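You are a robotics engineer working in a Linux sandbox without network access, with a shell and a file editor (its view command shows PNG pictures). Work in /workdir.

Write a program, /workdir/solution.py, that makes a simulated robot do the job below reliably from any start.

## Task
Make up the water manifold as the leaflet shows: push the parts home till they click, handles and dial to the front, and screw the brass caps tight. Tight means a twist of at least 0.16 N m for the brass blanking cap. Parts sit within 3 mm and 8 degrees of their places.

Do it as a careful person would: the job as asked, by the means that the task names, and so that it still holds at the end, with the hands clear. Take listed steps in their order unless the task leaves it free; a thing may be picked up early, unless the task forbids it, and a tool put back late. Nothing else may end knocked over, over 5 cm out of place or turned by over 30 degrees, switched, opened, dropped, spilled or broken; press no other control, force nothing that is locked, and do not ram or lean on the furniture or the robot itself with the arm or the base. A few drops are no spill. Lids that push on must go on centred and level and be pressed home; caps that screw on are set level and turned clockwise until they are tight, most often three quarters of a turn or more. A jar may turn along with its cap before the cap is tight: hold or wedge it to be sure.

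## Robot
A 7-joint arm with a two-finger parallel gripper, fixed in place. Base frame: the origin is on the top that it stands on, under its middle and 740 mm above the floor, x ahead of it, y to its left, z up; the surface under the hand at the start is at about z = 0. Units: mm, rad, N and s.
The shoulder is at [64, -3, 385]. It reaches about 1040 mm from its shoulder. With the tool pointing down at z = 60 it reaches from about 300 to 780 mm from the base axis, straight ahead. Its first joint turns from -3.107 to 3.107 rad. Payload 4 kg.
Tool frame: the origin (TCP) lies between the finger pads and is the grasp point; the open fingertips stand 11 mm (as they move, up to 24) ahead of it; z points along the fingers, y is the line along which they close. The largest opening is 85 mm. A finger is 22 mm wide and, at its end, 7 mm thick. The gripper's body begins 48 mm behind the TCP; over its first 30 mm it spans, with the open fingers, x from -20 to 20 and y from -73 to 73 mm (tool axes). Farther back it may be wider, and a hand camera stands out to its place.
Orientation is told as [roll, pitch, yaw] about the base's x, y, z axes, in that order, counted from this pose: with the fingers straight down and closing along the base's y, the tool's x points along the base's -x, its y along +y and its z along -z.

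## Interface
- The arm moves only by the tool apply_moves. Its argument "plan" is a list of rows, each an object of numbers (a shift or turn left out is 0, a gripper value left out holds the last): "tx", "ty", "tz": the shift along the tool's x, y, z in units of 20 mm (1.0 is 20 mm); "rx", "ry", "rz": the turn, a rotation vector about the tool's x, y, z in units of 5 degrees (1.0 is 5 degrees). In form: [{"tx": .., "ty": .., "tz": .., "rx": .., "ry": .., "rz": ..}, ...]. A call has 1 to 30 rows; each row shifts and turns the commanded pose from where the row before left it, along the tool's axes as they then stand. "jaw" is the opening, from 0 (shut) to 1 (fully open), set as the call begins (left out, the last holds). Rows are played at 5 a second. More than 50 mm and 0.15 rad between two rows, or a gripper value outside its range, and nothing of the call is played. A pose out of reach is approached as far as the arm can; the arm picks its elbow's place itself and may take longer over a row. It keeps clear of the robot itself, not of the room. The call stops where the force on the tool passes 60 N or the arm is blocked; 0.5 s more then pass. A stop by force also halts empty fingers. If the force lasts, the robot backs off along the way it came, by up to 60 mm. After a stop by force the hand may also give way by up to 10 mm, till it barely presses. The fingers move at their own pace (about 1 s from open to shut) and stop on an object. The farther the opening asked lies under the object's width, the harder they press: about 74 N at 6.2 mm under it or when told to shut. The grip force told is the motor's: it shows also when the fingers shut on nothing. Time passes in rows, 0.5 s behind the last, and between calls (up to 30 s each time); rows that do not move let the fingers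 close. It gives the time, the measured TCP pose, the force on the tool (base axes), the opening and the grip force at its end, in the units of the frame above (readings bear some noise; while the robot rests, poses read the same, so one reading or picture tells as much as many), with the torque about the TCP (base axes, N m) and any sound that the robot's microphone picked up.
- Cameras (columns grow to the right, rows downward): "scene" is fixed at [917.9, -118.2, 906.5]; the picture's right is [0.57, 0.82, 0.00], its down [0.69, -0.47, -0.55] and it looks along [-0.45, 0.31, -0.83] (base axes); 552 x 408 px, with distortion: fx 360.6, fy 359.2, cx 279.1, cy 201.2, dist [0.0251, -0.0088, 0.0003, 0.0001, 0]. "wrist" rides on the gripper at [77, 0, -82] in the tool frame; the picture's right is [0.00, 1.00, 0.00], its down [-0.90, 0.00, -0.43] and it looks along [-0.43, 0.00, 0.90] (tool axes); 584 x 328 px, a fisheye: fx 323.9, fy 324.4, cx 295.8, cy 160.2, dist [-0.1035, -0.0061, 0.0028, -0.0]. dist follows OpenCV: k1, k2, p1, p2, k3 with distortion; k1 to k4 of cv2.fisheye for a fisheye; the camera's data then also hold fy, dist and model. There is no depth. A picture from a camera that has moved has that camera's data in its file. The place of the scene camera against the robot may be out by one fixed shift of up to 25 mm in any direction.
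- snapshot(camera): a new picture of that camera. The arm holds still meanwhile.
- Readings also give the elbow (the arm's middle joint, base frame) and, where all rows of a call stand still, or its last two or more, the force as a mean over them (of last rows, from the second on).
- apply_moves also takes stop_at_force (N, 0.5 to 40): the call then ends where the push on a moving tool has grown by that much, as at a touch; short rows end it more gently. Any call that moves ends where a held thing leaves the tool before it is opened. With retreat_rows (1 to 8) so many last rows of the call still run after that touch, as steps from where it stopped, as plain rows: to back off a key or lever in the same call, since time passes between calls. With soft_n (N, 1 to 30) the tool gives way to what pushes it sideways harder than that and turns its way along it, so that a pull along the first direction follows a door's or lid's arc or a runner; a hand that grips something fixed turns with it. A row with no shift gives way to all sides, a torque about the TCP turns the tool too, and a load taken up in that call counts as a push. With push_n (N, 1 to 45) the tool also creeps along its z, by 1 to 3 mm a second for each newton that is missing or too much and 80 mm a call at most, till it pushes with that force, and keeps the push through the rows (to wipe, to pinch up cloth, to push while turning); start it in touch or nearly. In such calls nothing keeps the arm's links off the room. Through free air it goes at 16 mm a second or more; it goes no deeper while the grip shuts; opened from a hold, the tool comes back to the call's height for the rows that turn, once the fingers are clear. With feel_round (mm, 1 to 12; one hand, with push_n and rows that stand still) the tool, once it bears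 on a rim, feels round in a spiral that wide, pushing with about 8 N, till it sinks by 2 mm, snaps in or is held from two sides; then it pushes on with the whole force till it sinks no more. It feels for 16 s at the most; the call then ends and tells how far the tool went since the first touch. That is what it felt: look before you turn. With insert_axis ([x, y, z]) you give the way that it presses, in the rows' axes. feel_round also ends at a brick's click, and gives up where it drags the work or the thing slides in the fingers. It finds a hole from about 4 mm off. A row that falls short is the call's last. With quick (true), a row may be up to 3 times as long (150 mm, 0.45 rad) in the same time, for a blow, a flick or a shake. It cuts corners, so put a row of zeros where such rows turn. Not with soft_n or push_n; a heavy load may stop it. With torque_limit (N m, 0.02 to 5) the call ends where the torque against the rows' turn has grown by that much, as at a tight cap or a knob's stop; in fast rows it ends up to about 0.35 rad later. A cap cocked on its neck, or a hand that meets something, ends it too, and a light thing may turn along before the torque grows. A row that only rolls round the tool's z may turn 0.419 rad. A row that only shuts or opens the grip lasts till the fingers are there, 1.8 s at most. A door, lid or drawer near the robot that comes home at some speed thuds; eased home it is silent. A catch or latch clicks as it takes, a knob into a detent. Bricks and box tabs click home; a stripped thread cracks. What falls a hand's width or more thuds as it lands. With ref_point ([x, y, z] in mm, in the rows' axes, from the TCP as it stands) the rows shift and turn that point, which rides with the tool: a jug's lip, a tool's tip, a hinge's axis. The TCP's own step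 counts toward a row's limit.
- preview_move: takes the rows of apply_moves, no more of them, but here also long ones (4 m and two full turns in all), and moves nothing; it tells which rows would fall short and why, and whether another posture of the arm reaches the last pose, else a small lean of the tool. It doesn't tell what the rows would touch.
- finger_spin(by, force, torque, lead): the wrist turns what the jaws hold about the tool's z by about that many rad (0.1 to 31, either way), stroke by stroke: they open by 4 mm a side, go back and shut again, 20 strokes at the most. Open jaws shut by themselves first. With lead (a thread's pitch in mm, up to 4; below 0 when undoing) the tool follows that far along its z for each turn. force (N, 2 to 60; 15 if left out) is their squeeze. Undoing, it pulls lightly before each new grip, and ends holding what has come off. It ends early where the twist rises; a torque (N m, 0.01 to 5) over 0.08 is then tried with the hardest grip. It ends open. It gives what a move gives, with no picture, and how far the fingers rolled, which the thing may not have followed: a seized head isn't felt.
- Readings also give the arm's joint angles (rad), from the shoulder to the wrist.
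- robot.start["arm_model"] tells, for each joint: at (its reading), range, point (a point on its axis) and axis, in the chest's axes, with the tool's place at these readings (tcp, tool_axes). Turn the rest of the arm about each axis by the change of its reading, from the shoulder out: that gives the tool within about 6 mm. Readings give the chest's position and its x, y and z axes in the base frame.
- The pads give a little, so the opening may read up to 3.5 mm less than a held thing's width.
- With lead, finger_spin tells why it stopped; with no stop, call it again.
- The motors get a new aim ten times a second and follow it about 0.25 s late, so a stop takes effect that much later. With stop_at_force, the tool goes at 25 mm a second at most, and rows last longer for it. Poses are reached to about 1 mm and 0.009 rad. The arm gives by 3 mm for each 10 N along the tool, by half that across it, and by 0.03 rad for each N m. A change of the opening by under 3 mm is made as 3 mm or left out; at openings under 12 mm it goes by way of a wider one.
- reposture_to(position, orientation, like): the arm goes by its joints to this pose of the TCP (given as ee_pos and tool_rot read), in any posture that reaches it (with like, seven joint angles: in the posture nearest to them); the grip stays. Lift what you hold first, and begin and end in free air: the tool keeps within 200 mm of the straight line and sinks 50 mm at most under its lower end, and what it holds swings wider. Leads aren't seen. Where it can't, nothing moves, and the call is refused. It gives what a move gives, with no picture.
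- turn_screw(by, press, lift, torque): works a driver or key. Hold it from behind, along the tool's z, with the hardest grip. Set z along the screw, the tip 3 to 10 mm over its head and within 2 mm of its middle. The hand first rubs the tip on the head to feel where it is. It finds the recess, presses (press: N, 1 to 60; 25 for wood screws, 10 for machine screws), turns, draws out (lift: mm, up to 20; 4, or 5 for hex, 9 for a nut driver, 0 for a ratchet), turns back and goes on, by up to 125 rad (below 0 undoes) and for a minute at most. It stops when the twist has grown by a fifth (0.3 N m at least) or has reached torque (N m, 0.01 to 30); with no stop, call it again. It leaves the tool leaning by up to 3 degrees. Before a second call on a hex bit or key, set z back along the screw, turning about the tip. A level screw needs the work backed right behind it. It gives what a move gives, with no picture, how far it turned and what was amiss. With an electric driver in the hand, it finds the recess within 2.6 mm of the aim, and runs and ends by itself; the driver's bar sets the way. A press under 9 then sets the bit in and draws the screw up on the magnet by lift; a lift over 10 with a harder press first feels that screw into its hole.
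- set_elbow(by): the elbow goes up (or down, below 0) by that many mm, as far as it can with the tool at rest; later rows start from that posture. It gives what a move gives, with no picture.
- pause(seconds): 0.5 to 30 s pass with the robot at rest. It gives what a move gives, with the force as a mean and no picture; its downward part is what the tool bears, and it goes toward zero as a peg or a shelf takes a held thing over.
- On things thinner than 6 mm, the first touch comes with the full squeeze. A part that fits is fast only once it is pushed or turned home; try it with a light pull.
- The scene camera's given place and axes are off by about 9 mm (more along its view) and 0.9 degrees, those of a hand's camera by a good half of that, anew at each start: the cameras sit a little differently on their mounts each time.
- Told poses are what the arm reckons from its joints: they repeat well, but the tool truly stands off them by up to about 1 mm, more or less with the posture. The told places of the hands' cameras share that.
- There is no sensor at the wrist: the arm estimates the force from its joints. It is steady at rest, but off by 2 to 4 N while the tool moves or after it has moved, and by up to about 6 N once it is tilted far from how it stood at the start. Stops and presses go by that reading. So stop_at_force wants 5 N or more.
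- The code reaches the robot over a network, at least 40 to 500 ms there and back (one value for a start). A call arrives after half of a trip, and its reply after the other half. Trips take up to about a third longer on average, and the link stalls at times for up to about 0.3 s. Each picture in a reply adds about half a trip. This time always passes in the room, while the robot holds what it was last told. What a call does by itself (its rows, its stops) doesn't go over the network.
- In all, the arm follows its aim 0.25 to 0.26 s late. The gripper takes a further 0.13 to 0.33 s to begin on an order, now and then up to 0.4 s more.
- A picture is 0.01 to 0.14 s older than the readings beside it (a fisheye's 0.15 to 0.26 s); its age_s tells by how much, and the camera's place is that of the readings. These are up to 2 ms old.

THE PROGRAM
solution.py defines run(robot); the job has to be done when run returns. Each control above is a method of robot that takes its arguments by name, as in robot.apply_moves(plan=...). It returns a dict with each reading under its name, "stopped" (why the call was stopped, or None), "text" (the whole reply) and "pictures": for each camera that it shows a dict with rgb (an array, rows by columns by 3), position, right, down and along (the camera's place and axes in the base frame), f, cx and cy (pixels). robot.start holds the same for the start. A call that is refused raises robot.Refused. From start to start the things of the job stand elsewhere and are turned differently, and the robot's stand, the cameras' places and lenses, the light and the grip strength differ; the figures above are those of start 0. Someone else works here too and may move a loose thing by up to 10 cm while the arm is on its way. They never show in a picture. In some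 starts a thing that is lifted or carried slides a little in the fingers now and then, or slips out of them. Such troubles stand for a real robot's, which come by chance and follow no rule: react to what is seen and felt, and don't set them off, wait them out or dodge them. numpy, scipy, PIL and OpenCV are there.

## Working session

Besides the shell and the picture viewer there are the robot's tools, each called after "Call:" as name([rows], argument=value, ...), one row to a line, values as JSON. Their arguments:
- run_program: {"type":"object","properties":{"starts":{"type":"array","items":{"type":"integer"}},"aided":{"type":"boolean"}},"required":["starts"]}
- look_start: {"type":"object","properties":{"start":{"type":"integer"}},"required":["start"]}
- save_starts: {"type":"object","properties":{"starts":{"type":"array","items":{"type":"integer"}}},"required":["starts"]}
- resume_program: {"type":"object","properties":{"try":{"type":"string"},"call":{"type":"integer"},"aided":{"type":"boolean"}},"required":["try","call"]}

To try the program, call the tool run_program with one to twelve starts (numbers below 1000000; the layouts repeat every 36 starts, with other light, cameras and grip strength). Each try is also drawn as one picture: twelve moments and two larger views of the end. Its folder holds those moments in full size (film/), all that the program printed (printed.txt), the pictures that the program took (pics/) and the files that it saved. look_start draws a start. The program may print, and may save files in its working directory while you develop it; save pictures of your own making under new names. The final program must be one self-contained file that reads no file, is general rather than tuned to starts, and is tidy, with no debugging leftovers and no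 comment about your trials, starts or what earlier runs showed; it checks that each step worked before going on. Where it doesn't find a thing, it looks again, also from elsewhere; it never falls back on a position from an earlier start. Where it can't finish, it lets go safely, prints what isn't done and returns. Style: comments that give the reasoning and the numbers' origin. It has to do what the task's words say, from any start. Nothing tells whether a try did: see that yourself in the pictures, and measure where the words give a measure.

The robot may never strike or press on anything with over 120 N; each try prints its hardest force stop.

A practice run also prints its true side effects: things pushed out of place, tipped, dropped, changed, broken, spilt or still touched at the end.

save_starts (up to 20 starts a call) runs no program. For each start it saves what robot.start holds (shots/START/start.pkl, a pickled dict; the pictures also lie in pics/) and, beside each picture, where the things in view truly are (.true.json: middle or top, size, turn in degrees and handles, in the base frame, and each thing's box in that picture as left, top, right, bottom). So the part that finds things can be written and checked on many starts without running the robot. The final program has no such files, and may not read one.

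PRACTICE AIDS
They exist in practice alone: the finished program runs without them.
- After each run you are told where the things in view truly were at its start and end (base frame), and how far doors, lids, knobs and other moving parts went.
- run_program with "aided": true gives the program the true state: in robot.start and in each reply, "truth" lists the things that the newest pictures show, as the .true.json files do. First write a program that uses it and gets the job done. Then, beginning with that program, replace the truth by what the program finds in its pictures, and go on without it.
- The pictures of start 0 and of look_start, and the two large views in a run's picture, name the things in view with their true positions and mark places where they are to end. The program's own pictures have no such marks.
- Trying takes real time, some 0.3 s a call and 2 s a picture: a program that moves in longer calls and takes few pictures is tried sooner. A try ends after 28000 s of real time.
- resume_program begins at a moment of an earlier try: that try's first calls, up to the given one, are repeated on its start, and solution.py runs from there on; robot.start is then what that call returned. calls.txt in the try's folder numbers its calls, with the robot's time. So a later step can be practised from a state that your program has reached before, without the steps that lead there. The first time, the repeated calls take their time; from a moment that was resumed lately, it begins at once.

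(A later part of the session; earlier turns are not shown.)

```bash
cd /workdir; sed -n 340,358p src/s1_model.py; sed -n 1,22p src/s2_arm.py; cat src/s5_job.py
```

```text
def stand():
    """The robot's own pedestal, plate, first link and pole."""
    solids = [rod(0, 72, 102, at=(10, 0, 0)), box((-105, -127, 72), (118, 220, 98)),
              rod(98, 440, 55, at=(60, 0, 0)), rod(98, 112, 47, at=(-58, 175, 0)),
              rod(98, 1400, 32, at=(-58, 175, 0))]
    return Thing("stand", solids, np.eye(4))


def walls():
    """Room that is kept free at the back and at the far end of the bench, in the manifold's frame."""
    solids = [box((-1500, 455, -100), (1500, 900, 1800)), box((690, -1500, -100), (1100, 900, 1800))]
    return Thing("walls", solids, kind="room")


def floor_space(height):
    """All room up to a height, for the time in which a thing that may be so high has not been found."""
    return Thing("floor space", [box((-1500, -1500, -100), (1500, 1500, height))], np.eye(4), "room")


# ---------------------------------------------------------------------------- the arm

OPEN = 85
SHOULDER = np.array([60., 0, 385])      # where the first two joints' axes cross
WRIST = 309                             # from the TCP back to the wrist's middle joint
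DOWN = np.diag([1., -1, -1, 1])         # fingers down, camera outwards: the last joint's middle
UPRIGHT = np.diag([-1., 1, -1])         # the tool's axes where its told orientation is zero
SPRING = 0.38                           # mm that the arm gives for each N of downward push


def fingertip(width):
    """How far the fingertips stand ahead of the TCP: the fingers swing on 57 mm links."""
    return 24.3 - 57.15 * (1 - np.cos(np.arcsin((width / 2 - 5.5) / 57.15)))


def hand_body():
    """Palm, body, camera and the arm's last links, in the tool frame."""
    return Thing("hand", [box((-20, -45, -88), (20, 45, -47)), rod(-140, -80, 38), rod(-355, -140, 45),
                          box((-52, -25, -116), (0, 25, -80)), box((30, -15, -111), (96, 15, -79)),
                          box((0, -48, -161), (78, 48, -136))], np.eye(4))


# ---------------------------------------------------------------------------- the job

TIGHT = 0.3                     # N m: the 0.16 that is asked for, and the wrist's friction
TRIES = 3
FRONT_TOLERANCE = 4 * DEG       # 8 degrees are allowed; a look is good to about 1


def kit():
    """The parts in the leaflet's order, each with its port's place and the height of its foot."""
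    pipes = [pipe("long pipe", 96), pipe("short pipe", 66), pipe("long pipe", 96), pipe("short pipe", 66)]
    fittings = [valve("blue"), valve("red"), valve("green"), coupler()]
    ends = [cap(), cap(), cap(), gauge()]
    for x, lower, middle, upper in zip(PORTS, pipes, fittings, ends):
        lower.place = x, PORT_FLOOR
        middle.place = x, PORT_FLOOR + lower.length - SOCKET_DEPTH
        upper.place = x, middle.place[1] + middle.length - (CAP_SET if upper.kind == "cap" else SOCKET_DEPTH)
        upper.base = middle
    # The red valve is the lowest, so its cap goes on while its neighbours leave the most room.
    return pipes + fittings + [ends[1], ends[0], ends[2], ends[3]]


class Job:
    def __init__(self, robot):
        self.parts = kit()
        self.scene = Scene(robot, self.parts)
        self.arm, self.camera = self.scene.arm, self.scene.camera
        self.planner = Planner(self.arm)
        self.held = None            # the part in the hand, and the hold with which it was taken
        self.done = []
        self.pushes_unanswered = 0  # how often the present part has had the firmest push and not clicked

    def run(self):
        self.persist(self.scene.survey)
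        for part in self.parts:
            part.seat = self.scene.manifold.pose @ shift([part.place[0], 0, part.place[1]]) @ turn(-Z * np.pi / 2)
        for part in self.parts:
            self.arm.sounds, self.planner.tried, self.pushes_unanswered = "", [], 0
            self.persist(self.mount, part)
            self.done.append(part)

    def persist(self, step, *arguments):
        """Tries a step until it works.  Every try begins with an empty hand and a new look."""
        for tries_left in reversed(range(TRIES)):
            try:
                return step(*arguments)
            except Trouble as trouble:
                print("trouble:", trouble)
                self.recover()
                if not tries_left:
                    raise

    def mount(self, part):
        for _ in range(4):
            if not part.seated:
                self.bring(part)
        if not part.seated:
            raise Trouble(f"the {part.name} is still not within the hand's reach")
        if part.kind == "cap":
            self.screw(part)
        else:
            self.secure(part, part)

    # ------------------------------------------------------------------------ carrying

    def bring(self, part):
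        """Sets the part loosely on its seat or, if it lies awkwardly for that, on a better spot."""
        scene, planner = self.scene, self.planner
        scene.inspect(part)
        start = self.arm.pose, self.arm.angles
        # A part that reaches into a fixture in the model really leans on it, at a slant that is not known.
        leans = part.pose[2, 2] < 0.5 and gaps([scene.manifold, scene.rack], carry(part.pose, part.skin), 1).min() < -3
        for margin in (7, 2.5):
            plan = not leans and planner.fitting(part, part.pose, part.seat, start, margin)
            if plan:
                self.pick(part, plan[0])
                return self.insert(plan[1])
            plan = planner.resting(part, part.seat, scene.manifold.pose, start, margin)
            if plan:
                self.pick(part, plan[0])
                return self.set_down(plan[1])
        raise Trouble(f"the hand finds no hold on the {part.name}")

    def pick(self, part, hold):
        arm = self.arm
        self.planner.tried.append(hold.tool)
        arm.go(hold.hover, hold.opening)
        if not self.scene.bears_out(part, self.camera.shoot()):
            part.pose = None
            raise Trouble(f"the {part.name} is no longer where it was")
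        # The fingertips may well meet the bench at the very end.
        touched = arm.feel(hold.tool @ shift(-Z * 12), TOUCH + 2) or arm.feel(arm.aim(hold.tool), TOUCH + 2, step=3)
        if touched and np.linalg.norm(difference(arm.measured, hold.tool)[0]) > 4:
            arm.move(hold.hover)
            raise Trouble(f"the hand met something on its way to the {part.name}")
        arm.grip(0)
        if abs(arm.width - hold.width + 1) > 4:
            width = arm.width
            arm.grip(hold.opening)
            arm.move(hold.hover)
            raise Trouble(f"the jaws closed to {width:.0f} mm, which is not the {part.name}")
        # The jaws have centred the part between them; the other way it lies as far off as the hand stands.
        hold.tool = hold.tool @ shift(difference(hold.tool, arm.measured)[0] * [1, 0, 1])
        hold.width = arm.width
        self.held, part.pose = (part, hold), None
        arm.load = carry(np.linalg.inv(hold.tool) @ hold.part_pose, part.skin)
        if arm.feel(shift(Z * 30) @ arm.pose, 25):
            raise Trouble(f"the {part.name} is caught")

    def carry_to(self, placed):
        """Carries the held part to above a pose.  Returns the tool pose that puts it there."""
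        part, hold = self.held
        goal = hold.tool_for(placed)
        self.planner.tried.append(goal)
        self.arm.go(shift(Z * ABOVE) @ goal)
        if self.arm.width < hold.width - 4:
            raise Trouble(f"the {part.name} has slipped out")
        return goal

    def release(self, placed):
        arm = self.arm
        part, hold = self.held
        arm.grip(min(hold.width + 13, OPEN))
        self.held, arm.load, part.pose = None, None, placed
        arm.move(shift(Z * 60) @ arm.pose)

    def set_down(self, placed):
        goal = self.carry_to(placed)
        self.arm.feel(shift(Z * 4) @ goal, TOUCH) or self.arm.feel(shift(-Z * 8) @ goal, TOUCH, step=2)
        self.release(placed)

    def insert(self, placed):
        """Lowers the held part into its socket, or a cap over its thread, and lets go."""
        arm = self.arm
        part = self.held[0]
        goal = self.carry_to(placed)
        if part.kind == "cap":
            # The thread pulls a cap to its middle, and the hand would then pull the valve askew.
            # So the cap is let go half way on, and slides down the rest by itself.
            heights, entered = (20, 12, 7.5, 2.5), 4
        else:
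            # A push fit slides freely up to its last millimetre.
            heights, entered = (36, 29, 7), 14

        def height():
            return arm.measured[2, 3] - goal[2, 3]

        for stage in heights:
            touched = arm.feel(arm.aim(shift(Z * stage) @ goal), TOUCH - (stage < 5), step=1.5 if stage < 5 else 3)
            if touched:
                break
            last = (arm.measured - goal)[:2, 3].round(1) if stage != heights[-1] else last
        print(f"  insert {part.name}: touched {touched} at {(arm.measured - goal)[:3, 3].round(1)} F {arm.force}", locals().get("last"))
        if touched and height() > entered and part.kind != "cap":
            arm.play([arm.pose] * 5, push_n=10, feel_round=6, insert_axis=(-arm.pose[2, :3]).tolist())
            print("  feel_round", arm.reading["stopped"], (arm.measured - goal)[:3, 3].round(1))
            arm.pose = arm.measured
        if touched and height() > entered:
            arm.move(shift(Z * 30) @ arm.pose)
            raise Trouble(f"the {part.name} does not go onto its seat")
        part.seated, part.turned = True, 0
        self.release(placed.copy())

    def recover(self):
        """Leaves the hand empty and in free air.  A part that it still holds is put back where it was."""
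        arm = self.arm
        arm.pose = arm.measured
        if self.held:
            part, hold = self.held
            try:
                if arm.width > hold.width - 4 and arm.opening == 0:
                    arm.raise_elbow()
                    self.set_down(hold.part_pose)
            except Trouble as trouble:
                print("trouble:", trouble)
        if self.held:
            self.held, arm.load = None, None
            arm.grip(min(hold.width + 13, OPEN))
        if arm.pose[2, 3] < 280:
            arm.play(straight(arm.pose, shift(Z * 50) @ arm.pose, 25))
        arm.raise_elbow()

    # ------------------------------------------------------------------------ making fast

    def open_joints(self, part):
        """How many push fits up to this part have yet to click.  One that is pulled askew comes apart with a pop."""
        return (part.kind != "cap") + self.arm.sounds.count("pop") - self.arm.sounds.count("snap")

    def take_top(self, part, hold):
        """Brings the open jaws round the upper end of a seated part."""
        arm, depth = self.arm, part.top_hold[1]
        self.planner.tried.append(hold.tool)
        arm.go(shift(Z * (depth + 25)) @ hold.tool, hold.opening)
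        if arm.feel(shift(Z * 10) @ hold.tool, TOUCH + 2) or arm.feel(arm.aim(hold.tool), TOUCH + 2):
            raise Trouble(f"the hand met something at the {part.name}")

    def leave_top(self, part):
        self.arm.move(shift(Z * (part.top_hold[1] + 25)) @ self.arm.pose)

    def secure(self, part, top):
        """Turns a seated part to the front and presses it home, both by way of the part on top (or itself)."""
        if part.has_front:
            self.turn_to_front(part, top)
        if self.open_joints(top) > 0:
            self.press(top)
            if part.has_front and abs(self.scene.measure_front(part)) > 1.5 * FRONT_TOLERANCE:
                raise Trouble(f"the {part.name} has turned under the push")

    def turn_to_front(self, part, top):
        arm = self.arm
        for _ in range(6):
            error, fast = self.scene.measure_front(part), self.open_joints(top) <= 0
            if abs(error) < FRONT_TOLERANCE * (1.5 if fast else 1):
                return
            hold, path = self.planner.turning(top, -error)
            self.take_top(top, hold)
            arm.grip(0 if fast else hold.width - 4)
            print("  width", arm.width)
            # A part that has clicked does not turn, so it is drawn out of its catch first.
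            while self.open_joints(top) <= 0 and arm.pose[2, 3] < hold.tool[2, 3] + 15:
                arm.play([shift(Z * 1.5) @ arm.pose] * 2)
            arm.follow([shift(Z * 3 * fast) @ pose for pose in path])
            arm.grip(hold.opening)
            self.leave_top(top)
        raise Trouble(f"the {part.name} does not turn to the front")

    def press(self, part):
        """Pushes on the part's upper end with the shut fingertips until all joints below have clicked."""
        arm = self.arm
        tool = self.planner.pressing(part)
        self.planner.tried.append(tool)
        arm.go(shift(Z * 32) @ tool, 0)
        touched = arm.feel(shift(Z * 6) @ tool, TOUCH)
        idle = arm.force
        if not (touched or arm.feel(arm.aim(shift(-Z * 9) @ tool), TOUCH, step=2)):
            part.pose, part.seated = None, False
            raise Trouble(f"the {part.name} is not on its seat")
        first, drift, log = arm.pose, np.zeros(3), []
        while self.open_joints(part) > 0 and arm.force[2] < FIRM - 2:
            if not -4 < arm.measured[2, 3] - tool[2, 3] < 12 or arm.pose[2, 3] < tool[2, 3] - 35:
                break
            # The arm gives sideways under a push, and 5 N from the side undo a joint.  So the hand
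            # follows the side force, and goes on drifting that way (it takes 0.5 mm for each N).
            side = (arm.force - idle) * [1, 1, 0]
            drift = (drift + 0.12 * side).clip(-1.5, 1.5)
            down = min(7, FIRM - arm.force[2]) * SPRING
            if arm.play([shift(drift + 0.2 * side - Z * down) @ arm.pose] * 2):
                break
            log.append(f"{arm.measured[2, 3] - tool[2, 3]:.1f}/{(arm.force - idle).round().astype(int).tolist()}")
        height = arm.measured[2, 3] - tool[2, 3]
        print(f"  press {part.name}: lean {lean_of(tool) / DEG:.0f}", *log, (arm.measured - tool)[:2, 3].round(1), arm.sounds)
        arm.follow(straight(arm.pose, first, 6) + straight(first, shift(Z * 32) @ first, 12))
        if abs(height) > 3.5:
            raise Trouble(f"the {part.name} stands {height:.0f} mm off its height")
        if self.open_joints(part) > 0:
            # Two clicks at once may sound as one, so what stays silent under two such pushes is home.
            self.pushes_unanswered += 1
            if self.pushes_unanswered < 2:
                raise Trouble(f"the {part.name} has not clicked")
            arm.sounds += "snap" * self.open_joints(part)

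    def spin(self, cap):
        """Turns a cap on its valve, stroke by stroke.  Tells whether the twist rose to TIGHT.

        A hand that is 1 mm off the cap's axis wrenches the valve out of its catch.  But shut jaws
        pull the hand onto that axis, so it is learnt from where they stand, at each end of each stroke.
        """
        arm, hold = self.arm, self.planner.screwing(cap)
        self.take_top(cap, hold)
        start, stroke = hold.tool, turn(Z * STROKE)
        free_run = 2 * np.pi * CAP_TRAVEL / PITCH - 0.8
        pops, tight = arm.sounds.count("pop"), False

        def centred(share):
            closing = arm.measured[:3, 1]
            print(f"   {cap.turned:.1f} off {(arm.measured - start)[:3, 3].round(1)} F {arm.force} w {arm.width} c {(start - hold.tool)[:2, 3].round(1)} {arm.sounds}")
            return shift(share * closing * (closing @ (arm.measured - start)[:3, 3])) @ start

        for pose in (stroke, np.eye(4)):
            arm.roll(start @ pose)
            arm.grip(hold.width - 3)
            start = centred(1)
            arm.grip(hold.opening)
        while not tight and cap.turned < free_run + 8 and arm.sounds.count("pop") == pops:
            arm.roll(start)
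            arm.grip(hold.width - 3)
            if arm.width < hold.width - 2.5:
                break
            start = centred(0.3)
            if cap.turned < free_run - 0.1:
                # This light grip slips before it could strip a thread that is tight sooner.
                angle = min(STROKE, free_run - cap.turned)
                arm.roll(start @ turn(Z * angle) @ shift(Z * PITCH * angle / (2 * np.pi)))
                start = centred(0.3)
            else:
                angle = 1
                tight = "torque asked for" in (arm.call("finger_spin", by=angle, torque=TIGHT, lead=PITCH) or "")
                arm.pose, arm.opening = arm.measured, arm.width
                print(f"  finger_spin {arm.reading['fingers rolled']} {arm.reading['stopped']} {arm.sounds}")
            cap.turned += angle
            arm.grip(hold.opening)
        arm.grip(hold.opening)
        self.leave_top(cap)
        return tight and arm.sounds.count("pop") == pops

    def screw(self, cap):
        """Screws a cap tight.  Should its valve come loose meanwhile, that is turned back and pressed home again."""
        if "pop" in self.arm.sounds:
            self.secure(cap.base, cap)
        pops = self.arm.sounds.count("pop")
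        tight = self.spin(cap)
        depth = self.scene.measure_depth(cap)
        if self.arm.sounds.count("pop") > pops:
            cap.turned = min(cap.turned, 2 * np.pi * depth / PITCH)
            raise Trouble(f"the {cap.base.name} has come loose")
        if depth < CAP_TRAVEL - 3:
            self.unscrew(cap)
            raise Trouble("the cap has not gone down its thread")
        if not tight:
            cap.turned -= 4
            raise Trouble("the cap does not get tight")
        self.secure(cap.base, cap)

    def unscrew(self, cap):
        """Frees a cap that sits cocked on its thread, so that it can be taken off and set again."""
        arm, hold = self.arm, self.planner.screwing(cap)
        self.take_top(cap, hold)
        arm.call("finger_spin", by=-2 * np.pi, lead=-PITCH)
        arm.pose, arm.opening = arm.measured, arm.width
        arm.grip(hold.opening)
        self.leave_top(cap)
        cap.seated = False


def run(robot):
    job = Job(robot)
    try:
        job.run()
    except Trouble:
        print("not done:", ", ".join(part.name for part in job.parts if part not in job.done))
    else:
        print("the manifold is made up")
```

```bash
cd /workdir; cat src/s3b_scene.py; cat dev.py; cat lg.sh mk.sh src/d_wrap.py
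```

```text
# ---------------------------------------------------------------------------- finding things

# Least matches with which a thing counts as seen.  Things that are really there score about twice
# as much; paint spots, shadows and the bench's edge may match in colour, but not in their edges.
LEAST_SCORE, LEAST_COLOUR, LEAST_EDGE = 0.5, 0.25, 0.36
CLOSE = 220             # distance for a close look, at which a pixel is 0.7 mm


class Scene:
    """Where the things are, as far as the pictures have shown."""

    def __init__(self, robot, parts):
        self.parts = parts
        self.manifold, self.rack, self.walls, self.leaflet = manifold(), rack(), walls(), leaflet()
        self.fixtures = [stand(), self.manifold, self.rack, self.leaflet]
        self.arm = Arm(robot, self.obstacles)
        self.camera = Camera(self.arm)

    def known(self, but=None):
        return [t for t in self.fixtures + self.parts if t.pose is not None and t is not but]

    def missing(self):
        return [part for part in self.parts if part.pose is None]

    def obstacles(self):
        if self.leaflet.pose is None:
            return self.known() + [floor_space(290)] + [self.walls] * (self.walls.pose is not None)
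        return self.known() + [self.walls] + [floor_space(100)] * bool(self.missing() and self.arm.load is None)

    def on_manifold(self, point):
        return carry(self.manifold.pose, np.array([point], float))[0]

    def proposals(self, thing, chart):
        """Poses worth trying for a thing, each with a bias for the likelier ones."""
        rests = list(thing.rests.values()) if isinstance(thing, Part) else [np.eye(4)]
        found = [(score, 0.15 * (rest is rests[0]), pose) for rest in rests for score, pose in chart.search(thing, rest)]
        found.sort(key=lambda item: -item[0] - item[1])
        found = [item[1:] for item in found[:4] if item[0] > max(LEAST_SCORE, found[0][0] - 0.35)]
        if isinstance(thing, Part):
            # What has come to lie on the board lies higher by the board's thickness.
            for i, (bias, pose) in enumerate(found):
                x, y, _ = (np.linalg.inv(self.manifold.pose) @ pose @ thing.bounds.pose)[:3, 3]
                found[i] = bias, shift(BOARD[2] * Z * (abs(x) < BOARD[0] and abs(y) < BOARD[1])) @ pose
        if thing.kind == "gauge":
            found += [(0, pose @ turn(Z * np.pi)) for _, pose in found]
        if thing.kind == "pipe":
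            # From above a standing pipe is too small for the chart, but it can only stand in a hole.
            found += [(0, shift(hole)) for hole in carry(self.manifold.pose, np.array(RACK_HOLES)) if chart.covers(hole)]
        if thing.pose is not None:
            found.append((0.25, thing.pose))
        return found

    def identify(self, thing, chart):
        """Gives the thing the pose that the chart's views bear out best, or None.  Tells whether it has one."""
        results, others = [], self.known(but=thing)
        for bias, thing.pose in self.proposals(thing, chart):
            if gaps([t for t in others if isinstance(t, Part)], thing.middle[None], 5)[0] < 3:
                continue
            views = [view for view in chart.views if view.shows(thing.middle[None], others)[0]] or chart.views
            views = sorted(views, key=lambda view: np.linalg.norm(view.eye - thing.middle))[:3]
            reach = 2 * chart.step
            colour, edge = refine(thing, views, others, (reach, reach, 0, 0.15), finest=reach / 20)
            if colour > LEAST_COLOUR and edge > LEAST_EDGE:
                results.append((colour + edge + bias, thing.pose))
        thing.pose = max(results, key=lambda result: result[0])[1] if results else None
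        return thing.pose is not None

    def survey(self):
        """Finds everything, from high above at first, and calibrates the camera on the way."""
        views = self.find_manifold()
        self.find_leaflet(views)
        for _ in range(2):
            close = []
            for spin in (0, -1.7, 1.7):
                upright = from_polar(to_polar(self.manifold.pose @ DOWN)[0], 400, 0, 0, 0, spin)
                close.append(self.camera.look(self.on_manifold(PORT_MOUTH * Z), 240, (upright @ self.camera.in_tool)[:3, 2], spin))
            if calibrate(self.camera, self.manifold, close, views) < 0.7:
                break
        else:
            raise Trouble("the ports do not show where they should, so the camera is not calibrated")
        self.rack.pose = self.walls.pose = self.manifold.pose
        refine(self.leaflet, views + close, self.known(but=self.leaflet), (24, 24, 0, 0.08), finest=1)
        # Only a slanting look tells the long pipes from the short ones.
        views.append(self.look_aslant(self.rack.middle + 40 * Z, 300, self.manifold.pose[:3, 1]))
        self.find_parts(views + close)

    def look_aslant(self, target, distance, line):
        """Looks down at 27 degrees from the upright, along a level line, from the side away from the robot."""
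        return self.camera.look(target, distance, unit(-Z - 0.5 * line * np.sign(line @ (target - SHOULDER))))

    def find_manifold(self):
        views = []
        for bearing in (0, 0.9, -0.9):
            # Upright, the camera looks back at the near half of the bench; leaning, at the far half.
            for reach, lean in ((400, 0), (330, -28 * DEG)):
                self.arm.go(from_polar(bearing, reach, 420, 0, lean, 0), OPEN)
                views.append(self.camera.shoot())
            self.camera.learn_wood(views)
            if self.identify(self.manifold, Chart(views, self.known(), np.eye(4), ((-100, -750), (950, 750)), 8)):
                break
        else:
            raise Trouble("the manifold is not to be seen")
        # Only the small blue inlet tells its two ends apart, which wants a nearer look.
        views.append(self.camera.look(self.on_manifold(PORT_MOUTH * Z), 400))
        results = []
        for self.manifold.pose in (self.manifold.pose, self.manifold.pose @ turn(Z * np.pi)):
            results.append((refine(self.manifold, views, [], (16, 16, 0, 0.05), finest=1)[0], self.manifold.pose))
        self.manifold.pose = self.rack.pose = self.walls.pose = max(results, key=lambda result: result[0])[1]
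        return views

    def find_leaflet(self, views):
        """The leaflet stands behind the manifold.  It is the only tall thing, and it is easily pushed over."""
        for x in (0, -250, 250):
            try:
                views.append(self.camera.look(self.on_manifold((x, 230, 90)), 520))
            except NoWay:
                continue
            if self.identify(self.leaflet, Chart(views, self.known(), self.manifold.pose, ((-600, -100), (600, 600)), 12)):
                return
        raise Trouble("the leaflet is not to be seen")

    def find_parts(self, views, near=None):
        """Takes pictures of the bench, beginning near a point, until no part is missing."""
        near = self.manifold.middle if near is None else near
        self.spot_parts(views)
        for distance in (480, 300):
            cells = carry(self.manifold.pose, lattice(*(np.arange(a, b, 30) for a, b in list(zip(*BENCH))[:2]), [14]))
            behind_card = ~in_sight(cells, self.leaflet.middle + 900 * Z, [self.leaflet])
            cells = cells[(gaps(self.known(), cells, 9) > 8) & ~behind_card]
            while self.missing():
                for view in views:
                    range_, drop = np.linalg.norm(cells - view.eye, axis=1), view.eye[2] - 14
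                    seen = view.shows(cells, self.known(), rim=20) & (range_ < 1.4 * distance) & (range_ < 1.4 * drop)
                    cells = cells[~seen]
                if not len(cells):
                    break
                around = np.linalg.norm(cells[:, None] - cells, axis=-1) < distance / 3
                best = np.argmax(around.sum(1) ** 0.5 - np.linalg.norm(cells - near, axis=1) / 40)
                target, cells = cells[around[best]].mean(0), cells[np.linalg.norm(cells - cells[best], axis=1) > 65]
                try:
                    views = [self.camera.look(target, distance)]
                except NoWay:
                    continue
                self.spot_parts(views)
        if self.missing():
            raise Trouble("not to be seen: " + ", ".join(part.name for part in self.missing()))

    def spot_parts(self, views):
        if not views:
            return
        chart = Chart(views, self.known(), self.manifold.pose, BENCH, 3.5)
        # A part that would also fit a piece of another one is sought after that one.
        order = ("valve", "coupler", "gauge", "cap", "pipe")
        for part in sorted(self.missing(), key=lambda part: (order.index(part.kind), -part.length)):
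            if self.identify(part, chart):
                chart.cover(part)

    def bears_out(self, part, view):
        """False where the view shows the part's place well, and the part is not there."""
        seen = Thing(part.name, part.solids, part.pose)
        others = self.known(but=part)
        if Sketch(seen, view, others).share < 0.6:
            return True
        return refine(seen, [view], others, (5, 5, 0, 0), finest=1.5)[0] > 0.1

    def inspect(self, part):
        """Measures a loose part from close above.  Parts that have left their places are found anew."""
        for _ in range(3):
            if self.missing():
                self.find_parts([], self.arm.pose[:3, 3])
            middle = part.middle
            if part.kind == "pipe" and part.pose[2, 2] > 0.5:
                views = [self.look_aslant(middle, CLOSE, self.manifold.pose[:3, 1])]
            else:
                views = [self.camera.look(middle, CLOSE)]
            if part.kind == "cap":
                views.append(self.look_aslant(middle, CLOSE, unit(np.cross(Z, middle - SHOULDER))))
            for other in self.parts:
                if (other is not part and not other.seated and np.linalg.norm(other.middle - middle) < 170
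                        and not self.bears_out(other, views[0])):
                    other.pose = None
            self.identify(part, Chart(views, self.known(but=part), shift(middle * [1, 1, 0]), ((-90, -90), (90, 90)), 3))
            if not self.missing() and np.linalg.norm(part.middle - middle) < 40:
                if part.kind == "cap" and abs(part.pose[2, 2]) > 0.5:
                    self.tell_cap_end(part, views)
                return
            self.find_parts(views, middle)
        raise Trouble(f"a close look does not bear out the {part.name}")

    def tell_cap_end(self, cap, views):
        """A cap has the same outline either way up, but upside down the rim of its floor shows in its mouth."""
        foot, scores = shift(cap.middle - Z * cap.length / 2), [0]
        floor = Thing("floor", [rod(2.5, 2.6, 12.7, "polished")], foot)
        for view in views:
            sketch, eye = Sketch(floor, view, self.known(but=cap)), view.eye - foot[:3, 3]
            in_mouth = sketch.outline + (eye - sketch.outline) * (cap.length - 2.5) / (eye[2] - 2.5)
            sketch.length *= np.hypot(*in_mouth[:, :2].T) < 10
            if np.count_nonzero(sketch.length) > 5:
                scores.append(sketch.edge_match(np.array([shift(d) @ foot for d in lattice(*[(-1, 0, 1)] * 2, [0])])).max())
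        print(f"  cap end {np.round(scores, 2)}")
        cap.pose = foot @ cap.rests["upside down" if max(scores) > 0.55 else "standing"]

    def looks_at_seat(self, part, from_above):
        """Sets of views of a seated part; each is only taken when it is asked for."""
        for slants in [(0,)] * from_above + [(-0.6, 0.6), (-0.9, 0, 0.9)]:
            yield [self.camera.look(part.middle, CLOSE, unit(s * self.manifold.pose[:3, 1] - Z)) for s in slants]

    def measure_depth(self, cap):
        """How far a seated cap has gone down its thread.  One that is not there counts as lost."""
        for views in self.looks_at_seat(cap, from_above=False):
            cap.pose = shift(-Z * CAP_TRAVEL / 2) @ cap.seat
            colour, edge = refine(cap, views, self.known(but=cap), (3, 3, 10, 0))
            print(f"  cap at {(cap.pose - cap.seat)[:3, 3].round(1)} colour {colour:.2f} edge {edge:.2f}")
            if colour > LEAST_COLOUR and edge > LEAST_EDGE:
                cap.pose[:2, 3] = cap.seat[:2, 3]
                return cap.seat[2, 3] - cap.pose[2, 3]
        cap.pose, cap.seated = None, False
        raise Trouble("the cap does not show on its valve")

    def measure_front(self, part):
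        """How far a seated valve or gauge is turned from the front.  One that is not there counts as lost."""
        # From straight above a valve's lever shows best, unless a cap hides it; the gauge's faces do not show.
        capped = any(other.base is part and other.seated for other in self.parts)
        for views in self.looks_at_seat(part, from_above=part.kind == "valve" and not capped):
            mark, body = Thing("mark", part.solids[-2:]), Thing("body", part.solids[:-2], part.seat)
            others, results = self.known(but=part) + [body], []
            for angle in range(0, 360, 12):
                mark.pose = part.seat @ turn(Z * angle * DEG)
                sketches = [Sketch(mark, view, others) for view in views]
                results.append((sum(s.colour_match(mark.pose) + s.edge_match(mark.pose) for s in sketches), mark.pose))
            mark.pose = max(results, key=lambda result: result[0])[1]
            colour, edge = refine(mark, views, others, (4, 4, 0, 0.3), finest=0.05)
            angle = difference(part.seat, mark.pose)[1][2]
            print(f"  front {part.name}: {angle / DEG:.1f} colour {colour:.2f} edge {edge:.2f}")
            if colour > LEAST_COLOUR and edge > LEAST_EDGE:
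                part.pose = part.seat @ turn(Z * angle)
                return angle
        part.pose, part.seated = None, False
        raise Trouble(f"the {part.name} does not show on its seat")
# offline helpers
import sys,time,pickle,json,glob,os
def load_src(parts=('s1_model','s2_arm','s3_vis','s3b_scene','s4_plan','s5_job')):
    g={}
    for p in parts:
        f=f'/workdir/src/{p}.py'
        if os.path.exists(f): exec(compile(open(f).read(),f,'exec'),g)
    return g
globals().update({k:v for k,v in load_src().items() if not k.startswith('__')})
exec(open('/workdir/src/d_truth.py').read())
import cam0
np.set_printoptions(precision=2,suppress=True,linewidth=170)
class FakeRobot:
    class Refused(Exception): pass
    def __init__(s,start): s.start=start
def layout(s):
    f=f'/workdir/truth/{s%36}.json'
    return json.load(open(f)) if os.path.exists(f) else cam0.truth(s%36)
def data(run):
    d=pickle.load(open((glob.glob(f'/workdir/runs/{run}*/data.pkl') or sorted(glob.glob(f'/workdir/runs/*_start{run}/data.pkl')))[-1],'rb'))
    for s in d['shots']: s['pic']['rgb']=cv2.imdecode(s['pic']['png'],1)[:,:,::-1].copy()
    return d
def sheet(ims,cols,path,scale=1):
    ims=[cv2.resize(i,None,fx=scale,fy=scale,interpolation=cv2.INTER_AREA if scale<1 else cv2.INTER_CUBIC) for i in ims]
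    while len(ims)%cols: ims.append(ims[0]*0)
    cv2.imwrite(path,np.vstack([np.hstack(ims[i:i+cols]) for i in range(0,len(ims),cols)])[:,:,::-1])
RUNS={int(k):v for k,v in json.load(open('/workdir/truth/runs.json')).items()}
def setup(l,calibrated=False):
    """layout l: data, true bench, true things, arm, camera, views"""
    d=data(RUNS[l]); st=dict(d['start']); st['pictures']=cam0.load(l)['pictures']
    B,W=true_world(layout(l)); arm=Arm(FakeRobot(st),lambda:W); cam=Camera(arm)
    arm.reading=dict(st); arm.reading['pictures']={'wrist':d['shots'][0]['pic']}; cam=Camera(arm)
    cam.in_tool=frame((76.9,0,-81.2),(-0.432,0,0.902),Y)
    if calibrated: cam.mount=mount_of(MOUNTS[l])
    views=[]
    for s in d['shots']:
        v=View(s['pic'],cam,s['width']); v.label=s['label']; views.append(v)
    cam.learn_wood(views[:2])
    return d,B,W,arm,cam,views
def draw(im,v,things,col=(255,0,255),k=1,step=3):
    for t in things:
        for s in t.solids:
            p,_=s.outline(carry(np.linalg.inv(t.pose),v.eye[None])[0],step)
            p=carry(t.pose,p); p=p[in_sight(p,v.eye,things)]
            for u in v.project(p): cv2.circle(im,tuple(np.round(((u+.5)*k-.5)*16).astype(int)),12 if k>2 else 0,col,-1,cv2.LINE_8,4)
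    return im
MOUNTS={int(k):np.array(v) for k,v in json.load(open('/workdir/truth/mounts.json')).items()}
def mount_of(m): return shift(m[:3])@turn(m[3:6])
if os.path.exists('/workdir/truth/mounts2.json'): REF=MOUNTS; MOUNTS={int(k):np.array(v) for k,v in json.load(open('/workdir/truth/mounts2.json')).items()}
cv2.setNumThreads(1)
def replay(run):
    """views of a real run, with the run's own calibration; and things as the program knew them at each shot"""
    d=data(run); st=dict(d['start']); st['pictures']={'wrist':d['shots'][0]['pic']}
    arm=Arm(FakeRobot(st),lambda:[]); cam=Camera(arm); cam.in_tool=d['in_tool']; cam.mount=d['mount']; cam.wood=d['wood']
    views=[]
    for s in d['shots']:
        v=View(s['pic'],cam,s['width']); v.label=s['label']; views.append(v)
    def world(i):
        ts=[stand(),manifold(),rack(),leaflet()]+kit()
        for t,(n,p,s) in zip(ts,d['poses'][i]): t.pose=p; t.seated=s
        for t in ts[4:]:
            if ts[1].pose is not None: t.seat=ts[1].pose@shift([t.place[0],0,t.place[1]])@turn(-Z*np.pi/2)
        return ts
    return d,cam,views,world
def overlay(v,things,c=None,r=60,k=4):
    im=cv2.resize(v.rgb,None,fx=k,fy=k,interpolation=cv2.INTER_CUBIC); raw=im.copy()
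    draw(im,v,[t for t in things if t.pose is not None and t.name not in("stand",)],k=k,step=1.2)
    if c is None: return raw,im
    u=np.round(v.project(np.array([c]))[0]*k).astype(int); R=r*k
    f=lambda a: cv2.copyMakeBorder(a,R,R,R,R,0)[np.clip(u[1],0,a.shape[0]):,np.clip(u[0],0,a.shape[1]):][:2*R,:2*R]
    return f(raw),f(im)
#!/bin/sh
# the program's own prints of runs
for d in /workdir/runs/$1*; do echo "== $d"; grep -a '^>>' $d/log.txt | cut -c4-${2:-170}; done
#!/bin/sh
cd /workdir && cat src/s1_model.py src/s2_arm.py src/s3_vis.py src/s3b_scene.py src/s4_plan.py src/s5_job.py $1 > solution.py && python -m py_compile solution.py && (python -m pyflakes solution.py 2>/dev/null | head; wc -l solution.py)


# ---- dev only: logging
import time, traceback, pickle
class Proxy:
    def __init__(s, robot):
        s.r=robot; s.Refused=robot.Refused; s.start=robot.start; s.n=0; s.shots=[]; s.last=robot.start; s.log=open('log.txt','w'); s.truth=None
    def __getattr__(s,name):
        f=getattr(s.r,name)
        def g(**k):
            s.n+=1; rep=f(**k)
            if name=='snapshot':
                p=dict(rep['pictures']['wrist']); p['png']=cv2.imencode('.png',np.asarray(p.pop('rgb'))[:,:,::-1])[1]
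                who=[f.name for f in traceback.extract_stack()[:-1] if f.name not in('shoot','look','g','persist','run','mount','<module>','_run','inner')]
                s.shots.append(dict(label='/'.join(who[-2:]),pic=p,width=s.last['gripper_width'],truth=rep.get('truth'),n=s.n)); s.truth=rep.get('truth')
                s.log.write('#%d snapshot %d %s\n'%(s.n,len(s.shots)-1,s.shots[-1]['label']))
            elif 'ee_pos' in rep:
                s.last=rep; o={a:b for a,b in k.items() if a!='plan'}
                s.log.write('#%d %.1f %s%s %s p=%s F=%s w=%.1f q=%s %s %s\n'%(s.n,rep['t'],name,len(k['plan']) if 'plan' in k else '',o or '',rep['ee_pos'],rep['ft_force'],rep['gripper_width'],np.round(rep['joint angles'],1).tolist(),rep.get('heard') or '',rep['stopped'] or ('OUT OF REACH' if 'out of reach' in rep['text'] else '')))
            s.log.flush()
            return rep
        return g
_print=print
def run(robot):
    global print
    rb=Proxy(robot); job=Job(rb); short=[]
    def print(*a):
        m=' '.join(map(str,a)); rb.log.write('>> '+m+'\n')
        if not m.startswith(' '): _print('#%d'%rb.n,m[:150])
    poses=[]
    shoot=job.camera.shoot
    def logged():
        v=shoot(); poses.append([(t.name,t.pose,getattr(t,'seated',0)) for t in job.scene.fixtures+job.parts]); return v
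    job.camera.shoot=logged
    try:
        job.run(); print('DONE t=%.0f cpu=%.0f pics=%d'%(rb.last['t'],time.process_time(),len(rb.shots)))
    except Trouble:
        print('not done:',', '.join(p.name for p in job.parts if p not in job.done))
    except Exception:
        _print(traceback.format_exc()[-900:])
    finally:
        pickle.dump(dict(shots=rb.shots,poses=poses,mount=job.camera.mount,in_tool=job.camera.in_tool,wood=job.camera.wood,start={k:v for k,v in rb.start.items() if k!='pictures'}),open('data.pkl','wb'))
```

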